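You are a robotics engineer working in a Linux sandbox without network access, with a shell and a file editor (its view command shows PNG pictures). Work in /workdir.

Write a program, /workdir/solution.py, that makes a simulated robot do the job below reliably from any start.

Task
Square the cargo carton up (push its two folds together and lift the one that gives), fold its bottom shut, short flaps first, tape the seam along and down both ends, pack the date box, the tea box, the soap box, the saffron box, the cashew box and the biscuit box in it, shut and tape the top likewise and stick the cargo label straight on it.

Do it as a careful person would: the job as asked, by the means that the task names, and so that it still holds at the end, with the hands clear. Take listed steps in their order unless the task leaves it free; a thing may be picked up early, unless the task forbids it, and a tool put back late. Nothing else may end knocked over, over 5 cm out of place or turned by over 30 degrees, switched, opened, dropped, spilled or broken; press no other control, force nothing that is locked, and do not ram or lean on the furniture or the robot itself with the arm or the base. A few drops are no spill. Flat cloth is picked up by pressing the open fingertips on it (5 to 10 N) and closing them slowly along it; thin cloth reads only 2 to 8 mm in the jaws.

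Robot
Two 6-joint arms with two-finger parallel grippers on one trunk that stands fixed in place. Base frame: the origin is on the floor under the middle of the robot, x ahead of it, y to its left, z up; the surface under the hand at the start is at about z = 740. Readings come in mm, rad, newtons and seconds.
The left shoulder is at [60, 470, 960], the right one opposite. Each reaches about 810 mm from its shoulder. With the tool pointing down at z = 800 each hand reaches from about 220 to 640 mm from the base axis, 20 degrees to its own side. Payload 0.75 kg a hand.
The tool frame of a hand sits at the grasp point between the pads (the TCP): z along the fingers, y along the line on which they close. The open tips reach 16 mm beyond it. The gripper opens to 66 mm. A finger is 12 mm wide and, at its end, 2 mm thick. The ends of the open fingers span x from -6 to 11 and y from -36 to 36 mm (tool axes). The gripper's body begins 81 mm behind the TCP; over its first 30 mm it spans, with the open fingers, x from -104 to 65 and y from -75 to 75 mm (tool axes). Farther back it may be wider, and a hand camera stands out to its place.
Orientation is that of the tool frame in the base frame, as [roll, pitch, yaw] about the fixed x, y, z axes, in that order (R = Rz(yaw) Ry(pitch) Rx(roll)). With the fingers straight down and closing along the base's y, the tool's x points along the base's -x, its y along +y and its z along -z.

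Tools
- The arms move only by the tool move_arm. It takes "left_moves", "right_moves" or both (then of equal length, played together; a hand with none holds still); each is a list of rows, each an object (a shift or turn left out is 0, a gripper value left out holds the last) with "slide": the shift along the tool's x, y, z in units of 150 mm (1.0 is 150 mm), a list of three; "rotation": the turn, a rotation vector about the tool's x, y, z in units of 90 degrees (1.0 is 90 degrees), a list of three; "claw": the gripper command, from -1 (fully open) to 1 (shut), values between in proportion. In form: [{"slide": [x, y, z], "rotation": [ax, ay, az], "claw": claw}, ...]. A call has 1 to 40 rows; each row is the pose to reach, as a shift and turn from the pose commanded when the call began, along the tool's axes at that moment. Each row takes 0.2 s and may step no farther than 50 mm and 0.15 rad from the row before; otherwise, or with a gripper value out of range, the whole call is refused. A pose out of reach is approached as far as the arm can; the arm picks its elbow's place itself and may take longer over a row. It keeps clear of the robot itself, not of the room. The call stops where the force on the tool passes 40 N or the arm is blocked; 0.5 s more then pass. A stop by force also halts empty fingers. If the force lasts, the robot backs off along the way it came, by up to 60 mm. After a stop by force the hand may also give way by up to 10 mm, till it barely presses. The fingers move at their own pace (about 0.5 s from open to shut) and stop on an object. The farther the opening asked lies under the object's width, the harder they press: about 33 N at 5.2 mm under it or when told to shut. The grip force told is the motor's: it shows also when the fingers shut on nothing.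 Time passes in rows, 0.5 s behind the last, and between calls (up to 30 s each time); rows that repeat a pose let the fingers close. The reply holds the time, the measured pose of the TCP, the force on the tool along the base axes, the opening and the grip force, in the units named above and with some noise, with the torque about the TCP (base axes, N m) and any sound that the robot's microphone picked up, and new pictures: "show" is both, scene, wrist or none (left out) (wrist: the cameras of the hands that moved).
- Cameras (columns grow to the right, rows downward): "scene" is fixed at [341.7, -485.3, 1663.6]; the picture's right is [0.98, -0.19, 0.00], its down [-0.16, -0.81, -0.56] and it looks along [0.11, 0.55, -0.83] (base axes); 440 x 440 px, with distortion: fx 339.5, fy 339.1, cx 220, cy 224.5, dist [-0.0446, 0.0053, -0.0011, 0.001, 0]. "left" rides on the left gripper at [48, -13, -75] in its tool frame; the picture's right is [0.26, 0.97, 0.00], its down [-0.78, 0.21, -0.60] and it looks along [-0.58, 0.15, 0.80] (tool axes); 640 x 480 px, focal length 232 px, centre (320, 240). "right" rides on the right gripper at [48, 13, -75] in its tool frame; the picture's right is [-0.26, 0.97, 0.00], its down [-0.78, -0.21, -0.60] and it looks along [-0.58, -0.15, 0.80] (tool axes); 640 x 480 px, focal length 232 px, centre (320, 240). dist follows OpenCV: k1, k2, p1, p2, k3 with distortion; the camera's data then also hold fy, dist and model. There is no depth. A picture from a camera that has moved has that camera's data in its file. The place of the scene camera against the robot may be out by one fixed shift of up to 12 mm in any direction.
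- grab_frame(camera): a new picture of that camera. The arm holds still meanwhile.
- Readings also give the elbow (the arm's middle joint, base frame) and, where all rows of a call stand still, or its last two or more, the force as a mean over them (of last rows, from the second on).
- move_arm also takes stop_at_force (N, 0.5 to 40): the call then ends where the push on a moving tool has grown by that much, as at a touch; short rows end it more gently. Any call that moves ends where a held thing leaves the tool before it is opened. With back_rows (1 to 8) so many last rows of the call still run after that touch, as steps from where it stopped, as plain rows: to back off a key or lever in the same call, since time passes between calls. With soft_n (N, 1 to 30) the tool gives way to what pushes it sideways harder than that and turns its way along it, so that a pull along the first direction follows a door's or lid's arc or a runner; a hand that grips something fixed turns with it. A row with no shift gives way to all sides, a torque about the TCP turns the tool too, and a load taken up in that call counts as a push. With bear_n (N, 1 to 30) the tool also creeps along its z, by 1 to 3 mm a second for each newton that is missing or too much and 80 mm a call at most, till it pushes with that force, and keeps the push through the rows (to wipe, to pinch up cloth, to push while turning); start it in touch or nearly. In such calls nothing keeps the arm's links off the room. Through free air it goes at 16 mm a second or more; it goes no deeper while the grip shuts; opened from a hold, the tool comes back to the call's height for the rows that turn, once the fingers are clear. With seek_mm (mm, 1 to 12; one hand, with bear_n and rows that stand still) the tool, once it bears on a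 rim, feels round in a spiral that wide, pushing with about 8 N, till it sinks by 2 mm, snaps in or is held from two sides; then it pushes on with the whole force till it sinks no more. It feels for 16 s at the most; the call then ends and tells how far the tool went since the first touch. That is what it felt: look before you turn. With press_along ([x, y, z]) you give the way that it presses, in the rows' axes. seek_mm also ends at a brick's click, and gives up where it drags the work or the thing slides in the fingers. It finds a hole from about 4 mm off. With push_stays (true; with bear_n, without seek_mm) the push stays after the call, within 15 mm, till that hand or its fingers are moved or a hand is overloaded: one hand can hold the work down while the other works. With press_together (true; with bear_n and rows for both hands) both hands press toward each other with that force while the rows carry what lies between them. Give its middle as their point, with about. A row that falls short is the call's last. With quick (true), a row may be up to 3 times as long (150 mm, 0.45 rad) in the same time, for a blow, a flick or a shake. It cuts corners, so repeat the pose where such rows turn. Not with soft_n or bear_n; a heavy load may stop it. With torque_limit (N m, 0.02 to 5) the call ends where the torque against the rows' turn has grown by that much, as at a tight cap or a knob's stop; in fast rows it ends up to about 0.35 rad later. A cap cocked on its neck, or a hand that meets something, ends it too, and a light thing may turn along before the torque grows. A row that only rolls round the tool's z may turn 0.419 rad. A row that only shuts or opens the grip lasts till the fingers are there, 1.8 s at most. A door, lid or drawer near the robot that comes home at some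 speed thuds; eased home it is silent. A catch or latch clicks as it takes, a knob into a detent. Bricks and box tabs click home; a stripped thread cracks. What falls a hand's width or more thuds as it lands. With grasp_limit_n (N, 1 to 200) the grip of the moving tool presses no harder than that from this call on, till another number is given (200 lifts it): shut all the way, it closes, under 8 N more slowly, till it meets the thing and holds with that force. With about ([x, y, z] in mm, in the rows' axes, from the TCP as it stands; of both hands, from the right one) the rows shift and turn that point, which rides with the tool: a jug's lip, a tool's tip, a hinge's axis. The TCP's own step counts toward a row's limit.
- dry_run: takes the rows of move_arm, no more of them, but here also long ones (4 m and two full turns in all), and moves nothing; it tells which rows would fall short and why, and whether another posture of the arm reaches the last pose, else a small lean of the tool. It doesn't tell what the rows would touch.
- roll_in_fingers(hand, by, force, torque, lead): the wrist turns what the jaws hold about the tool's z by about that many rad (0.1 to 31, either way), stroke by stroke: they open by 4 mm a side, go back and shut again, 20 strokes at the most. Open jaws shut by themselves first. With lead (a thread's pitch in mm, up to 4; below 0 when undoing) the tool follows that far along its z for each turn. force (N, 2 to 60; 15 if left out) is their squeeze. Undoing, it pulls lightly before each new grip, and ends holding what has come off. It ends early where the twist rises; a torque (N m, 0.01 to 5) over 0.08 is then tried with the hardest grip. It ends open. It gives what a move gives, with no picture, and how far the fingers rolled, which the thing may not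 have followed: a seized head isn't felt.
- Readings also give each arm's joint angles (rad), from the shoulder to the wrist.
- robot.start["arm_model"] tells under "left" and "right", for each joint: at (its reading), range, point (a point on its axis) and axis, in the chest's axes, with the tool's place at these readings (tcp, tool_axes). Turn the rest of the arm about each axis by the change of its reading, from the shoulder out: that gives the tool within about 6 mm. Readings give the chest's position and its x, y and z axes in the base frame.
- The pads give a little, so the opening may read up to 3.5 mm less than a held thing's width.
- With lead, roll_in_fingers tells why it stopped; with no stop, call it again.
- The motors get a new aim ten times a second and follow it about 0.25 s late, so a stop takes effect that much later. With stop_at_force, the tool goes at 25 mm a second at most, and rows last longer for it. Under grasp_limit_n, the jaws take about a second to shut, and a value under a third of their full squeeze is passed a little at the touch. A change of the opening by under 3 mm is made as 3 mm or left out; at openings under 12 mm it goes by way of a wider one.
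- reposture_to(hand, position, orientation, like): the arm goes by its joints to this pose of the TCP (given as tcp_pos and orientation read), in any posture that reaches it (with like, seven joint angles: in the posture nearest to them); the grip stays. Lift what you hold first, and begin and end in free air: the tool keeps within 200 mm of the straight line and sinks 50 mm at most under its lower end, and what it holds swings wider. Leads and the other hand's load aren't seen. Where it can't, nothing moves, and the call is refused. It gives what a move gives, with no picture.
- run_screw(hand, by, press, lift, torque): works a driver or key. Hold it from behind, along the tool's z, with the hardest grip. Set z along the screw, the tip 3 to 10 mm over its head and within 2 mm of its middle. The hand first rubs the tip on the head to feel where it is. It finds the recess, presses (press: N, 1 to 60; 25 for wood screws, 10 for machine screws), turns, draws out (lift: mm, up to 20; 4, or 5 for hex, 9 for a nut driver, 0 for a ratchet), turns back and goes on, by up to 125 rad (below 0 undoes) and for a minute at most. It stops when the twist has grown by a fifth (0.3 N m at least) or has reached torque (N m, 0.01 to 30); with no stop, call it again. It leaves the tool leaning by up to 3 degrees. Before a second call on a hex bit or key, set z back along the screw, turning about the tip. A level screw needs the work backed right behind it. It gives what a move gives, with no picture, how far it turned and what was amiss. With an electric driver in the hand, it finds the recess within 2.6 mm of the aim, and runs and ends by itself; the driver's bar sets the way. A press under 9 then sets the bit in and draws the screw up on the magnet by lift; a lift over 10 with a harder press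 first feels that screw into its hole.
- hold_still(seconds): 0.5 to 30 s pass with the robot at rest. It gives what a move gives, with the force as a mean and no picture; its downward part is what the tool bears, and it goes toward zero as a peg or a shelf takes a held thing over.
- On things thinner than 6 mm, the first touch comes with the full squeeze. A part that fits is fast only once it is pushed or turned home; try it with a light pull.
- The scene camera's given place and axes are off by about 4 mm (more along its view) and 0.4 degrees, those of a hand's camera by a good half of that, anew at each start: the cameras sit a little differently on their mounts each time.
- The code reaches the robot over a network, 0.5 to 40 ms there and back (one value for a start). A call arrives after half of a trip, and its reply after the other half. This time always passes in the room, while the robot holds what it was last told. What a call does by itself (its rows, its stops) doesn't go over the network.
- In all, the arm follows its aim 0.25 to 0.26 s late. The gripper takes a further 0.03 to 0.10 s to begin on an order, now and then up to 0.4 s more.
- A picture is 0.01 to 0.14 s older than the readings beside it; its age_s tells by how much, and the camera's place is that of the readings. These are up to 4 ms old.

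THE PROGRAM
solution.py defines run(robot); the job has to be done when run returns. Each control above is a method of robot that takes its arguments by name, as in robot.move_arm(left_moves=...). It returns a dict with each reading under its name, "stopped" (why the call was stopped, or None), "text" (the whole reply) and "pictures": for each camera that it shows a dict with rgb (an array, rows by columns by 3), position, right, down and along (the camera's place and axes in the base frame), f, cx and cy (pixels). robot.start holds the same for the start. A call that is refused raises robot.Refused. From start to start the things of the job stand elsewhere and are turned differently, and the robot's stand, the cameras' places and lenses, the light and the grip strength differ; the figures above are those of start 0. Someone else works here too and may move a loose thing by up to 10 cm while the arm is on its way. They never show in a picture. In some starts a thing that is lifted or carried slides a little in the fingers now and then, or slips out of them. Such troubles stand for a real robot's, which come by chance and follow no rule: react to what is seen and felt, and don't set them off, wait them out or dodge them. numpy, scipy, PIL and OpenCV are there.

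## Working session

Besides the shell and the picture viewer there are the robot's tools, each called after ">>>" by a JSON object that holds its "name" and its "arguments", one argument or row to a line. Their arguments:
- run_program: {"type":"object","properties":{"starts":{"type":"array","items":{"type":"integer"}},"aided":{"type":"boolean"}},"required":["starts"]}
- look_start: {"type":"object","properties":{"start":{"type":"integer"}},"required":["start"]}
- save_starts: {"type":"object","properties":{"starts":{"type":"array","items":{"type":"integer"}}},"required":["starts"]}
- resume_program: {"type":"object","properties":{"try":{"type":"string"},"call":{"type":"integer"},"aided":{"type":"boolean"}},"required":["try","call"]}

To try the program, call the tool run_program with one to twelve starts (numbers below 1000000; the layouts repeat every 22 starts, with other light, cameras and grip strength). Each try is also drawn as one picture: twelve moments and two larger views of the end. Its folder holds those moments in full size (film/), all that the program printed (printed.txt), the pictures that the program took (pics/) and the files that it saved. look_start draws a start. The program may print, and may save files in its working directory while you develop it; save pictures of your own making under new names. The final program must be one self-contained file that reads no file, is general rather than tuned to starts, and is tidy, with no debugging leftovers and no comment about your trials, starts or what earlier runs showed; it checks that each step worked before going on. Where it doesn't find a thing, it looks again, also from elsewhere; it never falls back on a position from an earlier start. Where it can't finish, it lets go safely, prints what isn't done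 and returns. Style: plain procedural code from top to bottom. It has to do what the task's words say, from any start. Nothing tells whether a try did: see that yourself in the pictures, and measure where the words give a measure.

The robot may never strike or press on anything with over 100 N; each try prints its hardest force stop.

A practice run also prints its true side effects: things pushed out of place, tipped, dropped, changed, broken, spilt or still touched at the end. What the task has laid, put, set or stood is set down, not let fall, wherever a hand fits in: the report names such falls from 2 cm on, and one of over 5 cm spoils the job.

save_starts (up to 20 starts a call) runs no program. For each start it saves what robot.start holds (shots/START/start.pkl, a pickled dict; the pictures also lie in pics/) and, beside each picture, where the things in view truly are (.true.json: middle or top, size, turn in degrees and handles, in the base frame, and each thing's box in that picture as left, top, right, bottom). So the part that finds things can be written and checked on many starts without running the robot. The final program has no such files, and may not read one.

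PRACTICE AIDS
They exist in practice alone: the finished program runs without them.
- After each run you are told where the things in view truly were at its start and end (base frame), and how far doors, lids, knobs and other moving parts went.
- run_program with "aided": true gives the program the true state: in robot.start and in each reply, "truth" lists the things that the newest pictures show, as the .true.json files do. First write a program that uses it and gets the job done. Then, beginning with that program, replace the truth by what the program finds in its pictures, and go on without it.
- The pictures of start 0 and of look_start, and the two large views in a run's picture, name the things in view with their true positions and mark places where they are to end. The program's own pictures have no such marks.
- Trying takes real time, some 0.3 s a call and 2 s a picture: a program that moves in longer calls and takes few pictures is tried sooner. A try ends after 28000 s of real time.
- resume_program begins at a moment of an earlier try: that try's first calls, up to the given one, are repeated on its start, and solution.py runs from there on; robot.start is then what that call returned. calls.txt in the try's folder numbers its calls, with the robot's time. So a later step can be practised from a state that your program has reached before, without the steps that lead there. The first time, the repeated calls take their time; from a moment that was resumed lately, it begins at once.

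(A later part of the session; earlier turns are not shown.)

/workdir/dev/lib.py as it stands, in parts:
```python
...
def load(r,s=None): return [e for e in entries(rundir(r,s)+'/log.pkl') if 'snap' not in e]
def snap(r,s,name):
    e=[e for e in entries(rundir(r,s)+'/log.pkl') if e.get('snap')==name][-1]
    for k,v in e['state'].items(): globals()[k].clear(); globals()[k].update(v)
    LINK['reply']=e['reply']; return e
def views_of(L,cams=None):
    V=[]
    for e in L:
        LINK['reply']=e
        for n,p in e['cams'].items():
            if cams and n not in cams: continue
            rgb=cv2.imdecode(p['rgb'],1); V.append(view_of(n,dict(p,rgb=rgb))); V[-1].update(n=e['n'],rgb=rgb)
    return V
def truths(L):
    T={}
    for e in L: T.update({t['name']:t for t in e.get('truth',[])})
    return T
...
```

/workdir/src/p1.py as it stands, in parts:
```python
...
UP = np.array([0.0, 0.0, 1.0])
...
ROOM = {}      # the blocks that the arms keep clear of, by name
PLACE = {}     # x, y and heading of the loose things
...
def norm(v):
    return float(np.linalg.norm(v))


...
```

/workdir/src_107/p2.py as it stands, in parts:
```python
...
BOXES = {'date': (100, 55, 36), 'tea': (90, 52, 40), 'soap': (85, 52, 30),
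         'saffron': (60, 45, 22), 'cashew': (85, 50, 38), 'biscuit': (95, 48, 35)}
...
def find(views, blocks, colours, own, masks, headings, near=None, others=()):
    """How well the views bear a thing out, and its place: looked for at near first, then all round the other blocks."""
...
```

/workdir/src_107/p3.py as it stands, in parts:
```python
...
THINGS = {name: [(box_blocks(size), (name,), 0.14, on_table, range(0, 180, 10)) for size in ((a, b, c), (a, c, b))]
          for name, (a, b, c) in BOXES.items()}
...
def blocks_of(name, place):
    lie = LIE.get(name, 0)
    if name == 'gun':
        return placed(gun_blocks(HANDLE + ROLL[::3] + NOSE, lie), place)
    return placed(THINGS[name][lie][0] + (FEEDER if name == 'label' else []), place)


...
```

```bash
cd /workdir; sed -n '/^def free_place/,$p' src/p4.py; sed -n '/^def distances/,/^def chain/p' src/p1.py; sed -n '/^def shut_flaps/,$p' src/p5.py; cat src/p9.py
```

```text
def free_place(x, y, angle):
    """The place near x, y at which the standing carton keeps clear of the other things."""
    places = [np.array([x + dx, y + dy, angle], float) for dx in (0, -10, 10, 20) for dy in range(-40, 61, 10)]
    return min(places, key=lambda place: norm(place - [x, y, angle]) / 4
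               + crowding(carton_blocks(np.r_[place[:2], ON_FLAPS], rz(angle), 0), 22))


def stand_up():
    goal = free_place(*WORK_PLACE)
    park('right')
    for _ in range(5):
        stands = CARTON['axes'][2, 2] > 0.5
        if stands and off_from(goal) < 16:
            return
        carry_by_flap(goal, 15 if stands else 90)
    need(False, 'the carton does not stand where it can be worked on')


def distances(points, blocks):
    """How far each point is from the nearest block; below zero inside."""
    c, R, half = (np.array(x) for x in zip(*blocks))
    d = np.abs(np.einsum('nbi,bij->nbj', points[:, None] - c, R)) - half
    return (np.linalg.norm(np.maximum(d, 0), axis=2) + np.minimum(d.max(2), 0)).min(1)


def need(condition, trouble):
    if not condition:
        raise RuntimeError(trouble)


def cheapest(places, near, cost, scale):
    """The place for which its cost and its distance from near, counted in scales, are least together."""
    best = (np.inf, near)
    for place in sorted(places, key=lambda place: norm(place - near)):
        if norm(place - near) / scale < best[0]:
            best = min(best, (cost(place) + norm(place - near) / scale, place), key=lambda x: x[0])
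    return best[1]


# ---------------------------------------------------------------- the arms' kinematics

MIRROR = {'left': -1.0, 'right': 1.0}
SHOULDER = {'left': np.array([60.0, 470, 960]), 'right': np.array([60.0, -470, 960])}
UPPER_ARM, FOREARM, HAND = np.array([59.55, 0, 300]), 300.0, 199.7
EASY_REACH = 593.0   # from shoulder to wrist
TIP = (2, 0, 16)
LIMITS = np.array([[-174, 174], [-103, 69], [12, 177], [-174, 174], [-104, 125], [-174, 174]])
JOINT_COST = np.array([1.5, 1.5, 1.2, 0.5, 0.7, 0.3])


def chain(hand, q):
def shut_flaps():
    fold_short_flaps()
    trap_short_flaps()
    fold_second_long_flap()
    fold_first_long_flap()
    need(min(see_carton()[1::2]) > 35, 'the long flaps do not stay folded')


# ---------------------------------------------------------------- the job

def let_go():
    """Put back what the hands hold, open them and draw them away."""
    for hand in HANDS:
        try:
            resync(hand)
            if len(ARM[hand]['held']):
                travel(hand, moved(ARM[hand]['taken'], 80 * UP), ARM[hand]['taken'])
                glide(hand, ARM[hand]['taken'], step=6)
            carry(hand)
            grip(hand, min(66, gap_of(hand) + 20))
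            draw_back(hand)
            park(hand)
        except Exception as trouble:
            print('The %s hand is not drawn away: %s' % (hand, trouble))


STEPS = [('finding the things', survey), ('squaring the carton', square), ('standing it bottom up', stand_up),
         ('shutting the bottom', shut_flaps), ('taping the bottom', tape_seam), ('turning it over', turn_over),
         ('packing', pack), ('turning it for shutting', slide_carton), ('shutting the top', shut_flaps), ('taping the top', tape_seam),
         ('labelling', label_carton), ('putting the tape gun back', return_gun)]


def run(robot):
    LINK.update(robot=robot, reply=robot.start)
    for number, (_, step) in enumerate(STEPS):
        try:
            step()
        except Exception as trouble:
            print('Stopped, as %s. Not done: %s.' % (trouble, ', '.join(name for name, _ in STEPS[number:])))
            let_go()
            return
    for hand in HANDS:
        park(hand)
    print('The carton is packed, taped and labelled.')
```

```bash
cd /workdir; sed -n '/^def off_from/,/^def /p' src/p4.py | head -8; grep -h "see lay_tape" runs/10[489]_*/out.txt runs/09[69]_*/out.txt | sed 's/[][]/ /g' | awk '{print $4,$5,$6,$7}' > /tmp/lt.txt; python - <<'EOF'
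import numpy as np
a=np.loadtxt('/tmp/lt.txt'); a[:,3]%=360
for z in (876.8,792.5):
    b=a[abs(a[:,2]-z)<1]; print(len(b), np.percentile(b[:,[0,1,3]],[0,2,10,50,90,98,100],axis=0).T.round(0))
EOF
cat > /tmp/f.py <<'EOF'
exec(open('/workdir/dev/lib.py').read())
def case(r,s,name,n0,n1):
    L=load(r,s); snap(r,s,'pack')
    last=[e for e in L if e['n']==n0][0]
    PLACE.update(last['place'])
    for k in list(ROOM):
        if k in BOXES and k in PLACE: ROOM[k]=blocks_of(k,PLACE[k])
    T=truths([e for e in L if e['n']<=n1])[name+' box']
    S=[e for e in L if n0<=e['n']<=n1 and e['cams']]
    sets=[]
    for i,e in enumerate(S):
        if 'look_at' in e['tag']: sets.append([e])
        elif 'come_over' in e['tag'] and 'scene' in e['cams']: sets.append(S[i:i+2])
    print(r,s,name,np.array(T['centre']),T['yaw'],T['tilt'])
    for st in sets[:7]:
        V=views_of(st); out=[]
        for up in (0,16,24,32):
            bl=[(c+up*UP,R,h) for c,R,h in THINGS[name][0][0]]
            sc,pl=find(V,bl,*THINGS[name][0][1:],np.r_[T['centre'][:2],T['yaw']]+[25,-20,20])
            out.append('%d: %.2f %3.0f'%(up,sc,norm(pl[:2]-T['centre'][:2])))
        print('   ',st[0]['n'],len(V),' | '.join(out))
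case('109',177,'saffron',365,425); case('109',179,'date',447,503); case('108',158,'tea',264,350)
EOF
python /tmp/f.py
```

```text
def off_from(goal):
    """How far the carton is from a place; a degree counts as 3 mm."""
    return norm(np.r_[CARTON['middle'][:2] - goal[:2], 3 * wrap(heading(CARTON['axes']) - goal[2])])


def free_place(x, y, angle):
126 [[340. 345. 385. 392. 397. 400. 403.]
 [-52. -50. -43. -37. -29.  -6.   2.]
 [133. 134. 145. 147. 149. 150. 151.]]
94 [[394. 397. 400. 403. 405. 406. 408.]
 [-49. -48. -46. -43. -39. -36. -36.]
 [145. 146. 146. 147. 149. 150. 152.]]
109 177 saffron [510. 282. 770.] -73.0 90
    366 1 0: 0.55  30 | 16: 0.35  14 | 24: 0.18   6 | 32: 0.25   5
    375 1 0: 0.39  19 | 16: 0.45  14 | 24: 0.32  12 | 32: 0.39  15
    384 1 0: 0.42  20 | 16: 0.44  15 | 24: 0.32  12 | 32: 0.39  15
    393 2 0: 0.14   9 | 16: 0.33  20 | 24: 0.33  20 | 32: 0.37  21
    396 1 0: 0.49  22 | 16: 0.46  16 | 24: 0.31  13 | 32: 0.37  15
    403 2 0: 0.24  21 | 16: 0.35  16 | 24: 0.32  15 | 32: 0.37  15
    405 1 0: 0.38  18 | 16: 0.44  14 | 24: 0.32  12 | 32: 0.39  15
109 179 date [517. 401. 780.] -49.0 29
    448 1 0: 0.37  40 | 16: 0.33  50 | 24: 0.44  50 | 32: 0.46  39
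    457 1 0: 0.56   4 | 16: 0.52   5 | 24: 0.57   6 | 32: 0.55   7
    466 1 0: 0.56   4 | 16: 0.58   6 | 24: 0.59   6 | 32: 0.58   7
    475 2 0: 0.58   7 | 16: 0.62   4 | 24: 0.54   3 | 32: 0.57  12
    478 1 0: 0.53   3 | 16: 0.47   4 | 24: 0.49   5 | 32: 0.48   6
    485 2 0: 0.61   4 | 16: 0.59   4 | 24: 0.63   6 | 32: 0.60   8
    487 1 0: 0.56   4 | 16: 0.51   6 | 24: 0.55   6 | 32: 0.54   7
108 158 tea [403. 407. 775.] -49.0 19
    265 1 0: 0.31  29 | 16: 0.22  23 | 24: 0.34   6 | 32: 0.28   5
    274 1 0: 0.24  15 | 16: 0.37   7 | 24: 0.12  16 | 32: 0.24   7
    283 1 0: 0.35  32 | 16: 0.46   2 | 24: 0.38   2 | 32: 0.32   3
    292 2 0: 0.53  12 | 16: 0.56   4 | 24: 0.52   6 | 32: 0.50  12
    295 1 0: 0.40  16 | 16: 0.40   3 | 24: 0.43   3 | 32: 0.37   4
    302 2 0: 0.54   9 | 16: 0.54   3 | 24: 0.50   3 | 32: 0.46   4
    304 1 0: 0.39  14 | 16: 0.43   2 | 24: 0.43   3 | 32: 0.36   4
```

```bash
cd /workdir; wc -l src/*.py; diff -r src src_107 | head -80; cat dev/b.sh; cat dev/sub.py
```

```text
  503 src/p1.py
  367 src/p2.py
  209 src/p3.py
  217 src/p4.py
  140 src/p5.py
  274 src/p6.py
  183 src/p7.py
  121 src/p8.py
   36 src/p9.py
 2050 total
diff -r src/p1.py src_107/p1.py
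359c359
< def glide_both(stations, gaps=None, step=12, free=False, **options):
---
> def glide_both(stations, gaps=None, step=12, free=False):
368c368
<     return play(paths, gaps, free, **options)
---
>     return play(paths, gaps, free)
371,377c371,372
< def glide(hand, *poses, gap=None, step=12, free=False, **options):
<     return glide_both([{hand: pose} for pose in poses], {hand: gap}, step, free, **options)
< 
< 
< def feel_to(hand, pose, force, free=False):
<     """Glide to a pose, but stop at a touch of this force. Tells whether the hand has about got there."""
<     return glide(hand, pose, step=8, free=free, stop_at_force=force) or norm(pose_of(hand)[0] - pose[0]) < 8
---
> def glide(hand, *poses, gap=None, step=12, free=False):
>     return glide_both([{hand: pose} for pose in poses], {hand: gap}, step, free)
diff -r src/p6.py src_107/p6.py
110c110
<     for attempt in range(12):
---
>     for _ in range(12):
116,119c116,119
<         if feel_to('right', gun_grasp(place, 4), 15 + 2 * attempt, free=True):
<             settle('right')
<             grip('right', 0, grasp_limit_n=200)
<         if 12 < gap_of('right') < 36 and LIE['gun']:
---
>         glide('right', gun_grasp(place, 4), step=8, free=True)
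>         settle('right')
>         grip('right', 0, grasp_limit_n=200)
>         if gap_of('right') > 12 and LIE['gun']:
122c122
<         if 12 < gap_of('right') < 36:
---
>         if gap_of('right') > 12:
diff -r src/p7.py src_107/p7.py
97c97
<     for attempt in range(8):
---
>     for _ in range(8):
110,111c110,111
<         if feel_to('left', hold, 15 + 2 * attempt):
<             grip('left', 0, grasp_limit_n=12)
---
>         glide('left', hold, step=8)
>         grip('left', 0, grasp_limit_n=12)
#!/bin/bash
# usage: b.sh 'SHOW={..};RESUME=(..);STOP=..' [extra files] : builds the dev solution
cd /workdir; o="$1"; shift
{ cat src/p?.py; cat dev/harness.py; echo "SHOW={};RESUME=None;STOP=None;EXP={}"; [ -f dev/probes.py ] && cat dev/probes.py; echo "$o"; for f in "$@"; do cat $f; done; } > solution.py
python3 -m py_compile solution.py
def sub(f,a,b):
    f='/workdir/src/%s.py'%f if '/' not in f else '/workdir/'+f
    s=open(f).read(); assert s.count(a)==1,(f,a,s.count(a)); open(f,'w').write(s.replace(a,b))
```

```bash
cd /workdir; cat src/p1.py
```

```text
"""Sets up, packs, tapes and labels the cargo carton.

Lengths are in mm, angles in degrees, forces in N, all in the base frame unless said otherwise.
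A pose is (point, axes, push): where the tool is to be and the force that it is to exert there.
A block is (middle, axes, half sizes); every thing is modelled as a list of blocks.
The carton's frame has x along the seam and z towards the flaps that are being worked on.
Its sides are numbered 0 (end at +x), 1 (long, at +y), 2 (end at -x) and 3 (long, at -y).
"""
import math

import cv2
import numpy as np
from scipy.optimize import least_squares
from scipy.spatial.transform import Rotation

HANDS = ('left', 'right')
TABLE = 740.0
UP = np.array([0.0, 0.0, 1.0])
NO_PUSH = np.zeros(3)

LINK = {}      # the robot and its last reply
ARM = {}       # for each hand: what it was told, where it is meant to be, what it carries
CAL = {'left': np.zeros(12), 'right': np.zeros(12), 'scene': np.zeros(6)}  # joint and camera offsets
CAST = {'left': (0, 0), 'right': (0, 0), 'scene': (0, 0)}                  # colour cast of each camera
ROOM = {}      # the blocks that the arms keep clear of, by name
PLACE = {}     # x, y and heading of the loose things
LIE = {}       # for a thing that does not lie flat, the number of the way that it lies
CARTON = {}    # middle, axes, skew and flap angles of the carton
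GUN = {}       # roller and axes of the tape gun in the right tool's frame


# ---------------------------------------------------------------- geometry

def sin(angle):
    return math.sin(math.radians(angle))


def cos(angle):
    return math.cos(math.radians(angle))


def atan2(y, x):
    return math.degrees(math.atan2(y, x))


def wrap(angle, period=360):
    return (angle + period / 2) % period - period / 2


def norm(v):
    return float(np.linalg.norm(v))


def unit(v):
    return np.asarray(v, float) / norm(v)


def rx(a):
    return np.array([[1, 0, 0], [0, cos(a), -sin(a)], [0, sin(a), cos(a)]])


def ry(a):
    return np.array([[cos(a), 0, sin(a)], [0, 1, 0], [-sin(a), 0, cos(a)]])


def rz(a):
    return np.array([[cos(a), -sin(a), 0], [sin(a), cos(a), 0], [0, 0, 1]])


def turn(vector):
    return Rotation.from_rotvec(np.radians(vector)).as_matrix()


def turn_of(axes):
    return np.degrees(Rotation.from_matrix(axes).as_rotvec())


def heading(axes):
    return atan2(axes[1, 0], axes[0, 0])


def frame(z, x):
    """Axes with this z, and with x as near to the given one as can be."""
    z = unit(z)
    x = unit(x - z * np.dot(x, z))
    return np.column_stack([x, np.cross(z, x), z])


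def tilted(azimuth, tilt, roll=0.0):
    """A tool that points down and by tilt towards the azimuth."""
    return rz(azimuth) @ ry(180 - tilt) @ rz(roll)


def at(point, axes, spot=(0, 0, 0), push=NO_PUSH):
    """The pose that puts a spot of the tool on a point."""
    return np.asarray(point, float) - axes @ np.asarray(spot, float), axes, np.asarray(push, float)


def moved(pose, shift):
    return pose[0] + shift, pose[1], NO_PUSH


def between(a, b, share):
    axes = a[1] @ turn(turn_of(a[1].T @ b[1]) * share)
    return a[0] + (b[0] - a[0]) * share, axes, a[2] + (b[2] - a[2]) * share


def steps_between(a, b, step, swing):
    return max(1, math.ceil(max(norm(b[0] - a[0]) / step, norm(turn_of(a[1].T @ b[1])) / swing, norm(b[2] - a[2]) / 2)))


def block(middle, axes, half):
    return np.asarray(middle, float), axes, np.asarray(half, float)


def placed(blocks, place):
    """Blocks given round a point of the table, put at (x, y, heading)."""
    axes = rz(place[2])
    return [(axes @ c + [place[0], place[1], TABLE], axes @ R, half) for c, R, half in blocks]


def distances(points, blocks):
    """How far each point is from the nearest block; below zero inside."""
    c, R, half = (np.array(x) for x in zip(*blocks))
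    d = np.abs(np.einsum('nbi,bij->nbj', points[:, None] - c, R)) - half
    return (np.linalg.norm(np.maximum(d, 0), axis=2) + np.minimum(d.max(2), 0)).min(1)


def need(condition, trouble):
    if not condition:
        raise RuntimeError(trouble)


def cheapest(places, near, cost, scale):
    """The place for which its cost and its distance from near, counted in scales, are least together."""
    best = (np.inf, near)
    for place in sorted(places, key=lambda place: norm(place - near)):
        if norm(place - near) / scale < best[0]:
            best = min(best, (cost(place) + norm(place - near) / scale, place), key=lambda x: x[0])
    return best[1]


# ---------------------------------------------------------------- the arms' kinematics

MIRROR = {'left': -1.0, 'right': 1.0}
SHOULDER = {'left': np.array([60.0, 470, 960]), 'right': np.array([60.0, -470, 960])}
UPPER_ARM, FOREARM, HAND = np.array([59.55, 0, 300]), 300.0, 199.7
EASY_REACH = 593.0   # from shoulder to wrist
TIP = (2, 0, 16)
LIMITS = np.array([[-174, 174], [-103, 69], [12, 177], [-174, 174], [-104, 125], [-174, 174]])
JOINT_COST = np.array([1.5, 1.5, 1.2, 0.5, 0.7, 0.3])


def chain(hand, q):
    """Elbow, wrist, tool point and tool axes."""
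    s = MIRROR[hand]
    elbow = SHOULDER[hand] + rz(s * q[0]) @ ry(q[1]) @ UPPER_ARM
    fore = rz(s * q[0]) @ ry(q[1] + q[2])
    wrist = elbow + fore[:, 2] * FOREARM
    axes = fore @ rz(s * q[3]) @ ry(q[4]) @ rz(s * q[5])
    return elbow, wrist, wrist + axes[:, 2] * HAND, axes


def forward(hand, q):
    return chain(hand, q)[2:] + (NO_PUSH,)


def eased(hand, pose):
    """The pose, leaned a little about the hand's working point if the arm would have to stretch for it."""
    pivot, wrist = pose[0] + pose[1] @ ARM[hand]['pivot'], pose[0] - pose[1][:, 2] * HAND
    excess = norm(wrist - SHOULDER[hand]) - EASY_REACH
    if excess <= 0:
        return pose
    axis = np.cross(unit(wrist - SHOULDER[hand]), wrist - pivot)
    change = turn(unit(axis) * min(math.degrees(0.88 * excess / norm(axis)), 10))
    return pivot + change @ (pose[0] - pivot), change @ pose[1], pose[2]


def postures(hand, pose):
    """All joint angles that reach a pose."""
    s, upper, pose = MIRROR[hand], norm(UPPER_ARM), eased(hand, pose)
    w = pose[0] - pose[1][:, 2] * HAND - SHOULDER[hand]
    c = (w @ w - upper ** 2 - FOREARM ** 2) / (2 * upper * FOREARM)
    if abs(c) > 1:
        return []
    bend, crank = math.degrees(math.acos(c)), atan2(UPPER_ARM[0], UPPER_ARM[2])
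    q0 = s * atan2(w[1], w[0])
    q1 = atan2(math.hypot(w[0], w[1]), w[2]) - atan2(FOREARM * sin(bend), upper + FOREARM * c) - crank
    q2 = bend + crank
    M = (rz(s * q0) @ ry(q1 + q2)).T @ pose[1]
    both = [np.array([q0, q1, q2, s * atan2(f * M[1, 2], f * M[0, 2]), f * atan2(math.hypot(M[0, 2], M[1, 2]), M[2, 2]),
                      s * atan2(f * M[2, 1], -f * M[2, 0])]) for f in (1, -1)]
    return [q for q in both if np.all(q >= LIMITS[:, 0]) and np.all(q <= LIMITS[:, 1])]


def follow(hand, q, poses):
    """The joint angles along the poses, going on from q; None if the arm cannot follow."""
    run = []
    for pose in poses:
        options = [pose[3]] if len(pose) > 3 else postures(hand, pose)
        options = [o for o in options if np.abs(o - q).max() < 80]
        if not options:
            return None
        q = min(options, key=lambda o: np.abs(o - q).sum())
        run.append(q)
    return np.array(run)


def strain(run):
    """How far a run of joint angles gets into the straight wrist, the straight elbow or the joints' ends."""
    near_end = np.maximum(LIMITS[:, 0] + 10 - run, run - LIMITS[:, 1] + 10).max()
    return max(0, near_end) + max(0, 16 - np.abs(run[:, 4]).min()) + max(0, 28 - run[:, 2].min())


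def best_run(hand, poses):
    """Cost and joint angles of the easiest way to follow the poses."""
    best = (np.inf, None)
    for q in postures(hand, poses[0]):
        run = follow(hand, q, poses)
        if run is not None:
            now = ARM[hand]['q']
            cost = np.abs(q - now) @ JOINT_COST / 60 + (q[4] * now[4] < 0) + 2 * strain(run)
            best = min(best, (cost, run), key=lambda x: x[0])
    return best


def jacobian(hand, q):
    s = MIRROR[hand]
    elbow, wrist, point, axes = chain(hand, q)
    waist = rz(s * q[0])
    fore = waist @ ry(q[1] + q[2])
    ways = [s * UP, waist[:, 1], waist[:, 1], s * fore[:, 2], (fore @ rz(s * q[3]))[:, 1], s * axes[:, 2]]
    pivots = [SHOULDER[hand], SHOULDER[hand], elbow, wrist, wrist, wrist]
    return np.column_stack([np.r_[np.cross(a, point - o) / 1000, a] for a, o in zip(ways, pivots)])


def corrected(hand, q, point, axes, offsets):
    """Where something on the hand truly is, given where the motors put it and the joints' offsets."""
    read, true = forward(hand, q), forward(hand, q + offsets[:6])
    change = true[1] @ read[1].T
    return true[0] + change @ (point - read[0]), change @ axes


# ---------------------------------------------------------------- moving the soft arms

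STIFFNESS = np.radians([90, 250, 220, 70, 70, 30])          # N m per degree
SAG = np.array([0, 0.117, 0.127, 0.57, 0.32, 0.3])          # degrees per N m of the arm's own weight
RUB = np.array([0.28, 0.12, 0.13, 0.11, 0.145, 0.28])       # degrees lost to friction
RUB_LOADED = np.array([0.03, 0.062, 0.068, 0.14, 0.05, 0])  # more of that per N m


def joints(hand):
    return np.degrees(np.delete(np.array(LINK['reply'][hand + '_joint angles'], float), 2))


def read_pose(hand):
    reply = LINK['reply']
    return at(reply[hand + '_tcp_pos'], Rotation.from_euler('xyz', reply[hand + '_orientation']).as_matrix())


def pose_of(hand):
    return at(*corrected(hand, joints(hand), *read_pose(hand)[:2], CAL[hand]))


def aim_of(hand):
    return ARM[hand]['aim']


def missed(hand):
    return norm(pose_of(hand)[0] - aim_of(hand)[0])


def gap_of(hand):
    return LINK['reply'][hand + '_finger_gap']


def own_weight(hand, q, J):
    elbow, wrist, point, axes = chain(hand, q)
    torque = np.zeros(6)
    for where, mass, n in ((elbow, 0.92, 2), (wrist, 0.84, 3), (wrist + axes @ [-7, 0, 100], 0.9, 6)):
        weight = -9.81 * mass * UP
        torque[:n] += (J.T @ np.r_[weight, np.cross((where - point) / 1000, weight)])[:n]
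    return torque


def resync(hand):
    """Go on from where the hand is, and tell the commanded pose from the load on its motors."""
    q, reply = joints(hand), LINK['reply']
    J = jacobian(hand, q)
    give = SAG * own_weight(hand, q, J) + J.T @ np.r_[reply[hand + '_wrist_force'], reply[hand + '_moment']] / STIFFNESS
    ARM[hand].update(sent=at(*corrected(hand, q, *read_pose(hand)[:2], -give)), aim=pose_of(hand), q=q + CAL[hand][:6], asked=q - give,
                     way=np.zeros(6), lost=True, anchored=False)


def motor_pose(hand, q, pose):
    """The command that gets the tool to a pose in spite of offsets, sag, load and friction."""
    arm, J = ARM[hand], jacobian(hand, q)
    lift = arm['weight'] * UP
    effort = J.T @ np.r_[pose[2] + lift, np.cross(pose[1] @ arm['lever'] / 1000, lift)]
    weight = own_weight(hand, q, J)
    asked = q - CAL[hand][:6] + effort / STIFFNESS - SAG * weight
    arm.update(way=np.clip(arm['way'] + (asked - arm['asked']) / 0.17, -1, 1), asked=asked, q=q, aim=pose[:3])
    return forward(hand, asked + arm['way'] * (RUB + RUB_LOADED * np.abs(weight - 0.7 * effort)))


def anchor(hand):
    """After a move through free air, put the miss down to the commanded pose."""
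    arm = ARM[hand]
    if arm['anchored']:
        return
    gain = 1.0 if arm['lost'] else 0.65
    read, meant = read_pose(hand), forward(hand, arm['q'] - CAL[hand][:6])
    arm.update(sent=at(arm['sent'][0] + gain * (read[0] - meant[0]), turn(gain * turn_of(read[1] @ meant[1].T)) @ arm['sent'][1]),
               asked=arm['asked'] + gain * (joints(hand) + CAL[hand][:6] - arm['q']), lost=False, anchored=True)


def row_for(hand, pose, gap):
    point, axes = ARM[hand]['sent'][:2]
    row = {'slide': list(axes.T @ (pose[0] - point) / 150), 'rotation': list(turn_of(axes.T @ pose[1]) / 90)}
    if gap is not None:
        row['claw'] = float(np.clip(1 - gap / 33, -1, 1))
    return row


def play(paths, gaps=None, free=False, **options):
    """Send the hands along equally long lists of poses. Returns False if the robot cut the move short."""
    count = len(next(iter(paths.values())))
    gaps = {hand: gap if isinstance(gap, list) else [gap] * count for hand, gap in {**dict.fromkeys(paths), **(gaps or {})}.items()}
    runs = {hand: follow(hand, ARM[hand]['q'], path) for hand, path in paths.items()}
    need(all(run is not None for run in runs.values()), 'a pose is out of reach')
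    rows, last = [], {hand: ARM[hand]['sent'] for hand in paths}
    for i in range(count):
        goal = {hand: motor_pose(hand, runs[hand][i], paths[hand][i]) for hand in paths}
        n = max(steps_between(last[hand], goal[hand], 49, 8.4) for hand in paths)
        rows += [(i, {hand: between(last[hand], goal[hand], (k + 1) / n) for hand in paths}) for k in range(n)]
        last = goal
    for first in range(0, len(rows), 40):
        part = rows[first:first + 40]
        moves = {hand + '_moves': [row_for(hand, row[hand], gaps[hand][i]) for i, row in part] for hand in paths}
        reply = LINK['reply'] = LINK['robot'].move_arm(**moves, **options)
        for hand in paths:
            ARM[hand].update(sent=part[-1][1][hand], anchored=False)
        if reply['stopped'] or 'out of reach' in reply['text']:
            for hand in HANDS:
                if hand in paths:
                    resync(hand)
                elif reply['stopped']:
                    ARM[hand]['sent'] = read_pose(hand)
            if 'left the tool' not in (reply['stopped'] or '') or any(len(ARM[hand]['held']) for hand in paths):
                return False
            i = part[int(reply['stopped'].split('row ')[1].split()[0]) - 1][0]
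            return play({hand: paths[hand][i:] for hand in paths}, {hand: gaps[hand][i:] for hand in paths}, free, **options)
    if free:
        for hand in paths:
            anchor(hand)
    return True


def glide_both(stations, gaps=None, step=12, free=False, **options):
    """Move in straight lines; the hands pass each station, a dict of poses, together."""
    now = {hand: aim_of(hand) for hand in stations[0]}
    paths = {hand: [] for hand in now}
    for station in stations:
        n = max(steps_between(now[hand], station[hand], step, 5.7) for hand in now)
        for hand in now:
            paths[hand] += [between(now[hand], station[hand], (k + 1) / n) for k in range(n)]
        now = station
    return play(paths, gaps, free, **options)


def glide(hand, *poses, gap=None, step=12, free=False, **options):
    return glide_both([{hand: pose} for pose in poses], {hand: gap}, step, free, **options)


def feel_to(hand, pose, force, free=False):
    """Glide to a pose, but stop at a touch of this force. Tells whether the hand has about got there."""
    return glide(hand, pose, step=8, free=free, stop_at_force=force) or norm(pose_of(hand)[0] - pose[0]) < 8


def grip(hand, gap, **options):
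    return play({hand: [aim_of(hand)] * 4}, {hand: gap}, **options)


def wait(seconds):
    LINK['reply'] = LINK['robot'].hold_still(seconds=seconds)


def settle(*hands):
    """Trim out what is left of the miss of hands that are in free air."""
    for _ in range(2):
        off = [hand for hand in hands if norm(pose_of(hand)[0] - aim_of(hand)[0]) > 2
               or norm(turn_of(pose_of(hand)[1].T @ aim_of(hand)[1])) > 0.6]
        if not off:
            return
        for hand in off:
            anchor(hand)
        play({hand: [aim_of(hand)] for hand in off}, free=True)


def carry(hand, balls=(), weight=0.0, lever=(0, 0, 0), pivot=TIP):
    """Note what a hand holds: balls (x, y, z, radius) round it, its weight and its working point, in the tool's frame."""
    ARM[hand].update(held=np.array(balls, float).reshape(-1, 4), weight=weight, lever=np.array(lever, float), pivot=pivot)


# ---------------------------------------------------------------- routes clear of the room

GRIPPER = [(0, y, -95, 23) for y in (-58, -29, 0, 29, 58)] + [(-68, 0, -102, 26), (-95, 0, -108, 28), (0, 0, -130, 34),
                                                              (0, 0, -165, 34), (0, 0, -200, 36)]
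FINGER = [(2, 1, 11, 6), (2, 3, -4, 9), (1, 5, -22, 13), (8, 9, -44, 14), (-7, 9, -44, 14), (13, 12, -66, 16), (-13, 12, -66, 16)]
BEAM = [block((-15, 0, 808), np.eye(3), (200, 700, 25))] + [block(SHOULDER[hand] - 70 * UP, np.eye(3), (60, 60, 70)) for hand in HANDS]


def balls_of(hand, q, gap):
    """Middles and radii of balls that cover the forearm, the hand and what it holds."""
    elbow, wrist, point, axes = chain(hand, q)
    fingers = [(x, s * (gap / 2 + y), z, r) for s in (-1, 1) for x, y, z, r in FINGER]
    tool = np.vstack([GRIPPER, (52, 13 * MIRROR[hand], -84, 21), fingers, ARM[hand]['held']])
    forearm = elbow + np.outer(np.linspace(0, 0.88, 8), wrist - elbow)
    return np.vstack([point + tool[:, :3] @ axes.T, forearm]), np.r_[tool[:, 3], np.full(8, 38.0)]


def room_for(hand, q, gap, without=()):
    """The least distance from the arm to the room, its own stand and (unless left out) the other arm."""
    middles, radii = balls_of(hand, q, gap)
    blocks = BEAM + [b for name, thing in ROOM.items() if name not in without for b in thing]
    least = (distances(middles, blocks) - radii).min()
    other = HANDS[hand == 'left']
    if other not in without:
        others, sizes = balls_of(other, ARM[other]['q'], gap_of(other))
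        least = min(least, (np.linalg.norm(middles[:, None] - others, axis=2) - radii[:, None] - sizes).min() - 10)
    return least


def joint_line(hand, q0, q1):
    """Poses along a straight line in the joints; the wrist is turned before or after it passes straight."""
    stops = [q0, q1]
    b0, b1 = q0[4] - CAL[hand][4], q1[4] - CAL[hand][4]
    if b0 * b1 < 0:
        a, b = (q0 + (q1 - q0) * np.clip((b0 - np.sign(b0) * e) / (b0 - b1), 0, 1) for e in (10, -10))
        before, after = max(abs(b0) - 10, 1e-6), max(abs(b1) - 10, 1e-6)
        a[[3, 5]] = b[[3, 5]] = (q0 + (q1 - q0) * before / (before + after))[[3, 5]]
        straight, e = (a + b) / 2, np.sign(b0) * 3.5 * np.eye(6)[4]
        straight[4] = CAL[hand][4]
        stops = [q0, a, straight + e, straight - e, b, q1]
    path = []
    for a, b in zip(stops, stops[1:]):
        poses = [forward(hand, q) for q in np.linspace(a, b, 7)]
        length = max(max(norm(v[0] - u[0]) / 32, norm(turn_of(u[1].T @ v[1])) / 6.3) for u, v in zip(poses, poses[1:]))
        n = max(1, math.ceil(max(6 * length, np.abs(b - a).max() / 11)))
        path += [forward(hand, q) + (q,) for q in np.linspace(a, b, n + 1)[1:]]
    return path


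def route(hand, goal, gap):
    """A short path to the joint angles that keeps 30 mm from everything, or as much as its ends allow."""
    start, dice = ARM[hand]['q'], np.random.default_rng(0)
    ends = [(q, room_for(hand, q, gap) - 3) for q in (start, goal)]
    best = (np.inf, None, 0)
    for attempt in range(400):
        spread = min(0.15 + attempt / 150, 1.0)
        shares = ((0.5,), (0.15, 0.85), (0.1,), (0.9,))[attempt % 4] if attempt else ()
        vias = [start + (goal - start) * f + spread * dice.normal([0, -23, 0, 0, 0, 0], [23, 17, 23, 34, 29, 29]) for f in shares]
        if vias and strain(np.array(vias)) > 0:
            continue
        stops = [start] + vias + [goal]
        path = [pose for a, b in zip(stops, stops[1:]) for pose in joint_line(hand, a, b)]
        short = 0
        for pose in path:
            wanted = min([30] + [room + 0.9 * np.abs(pose[3] - q) @ JOINT_COST for q, room in ends])
            short = max(short, wanted - room_for(hand, pose[3], gap))
            if 10 * short + len(path) >= best[0]:
                break
        else:
            best = (10 * short + len(path), path, short)
        if best[2] == 0 and (attempt == 0 or attempt > 30):
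            break
    need(best[2] < 28, 'the %s arm has no free way' % hand)
    return best[1]


def travel(hand, *poses, gap=None):
    """Go through free air to the first pose, in a posture from which the others can be followed."""
    run = best_run(hand, poses)[1]
    need(run is not None, 'a pose is out of the %s arm\'s reach' % hand)
    for _ in range(3):
        if play({hand: route(hand, run[0], max(gap or 0, gap_of(hand)))}, {hand: gap}, free=True):
            return True
        if 'left the tool' in (LINK['reply']['stopped'] or ''):
            return False
    need(norm(pose_of(hand)[0] - poses[0][0]) < 25, 'the %s arm is held up' % hand)
    return True


def draw_back(hand):
    """Lift a hand off whatever it touches."""
    resync(hand)
    glide(hand, moved(aim_of(hand), 70 * UP - 20 * aim_of(hand)[1][:, 2]))


def park(hand):
    travel(hand, at((300, -430 * MIRROR[hand], 1030), tilted(0, 0)))
```

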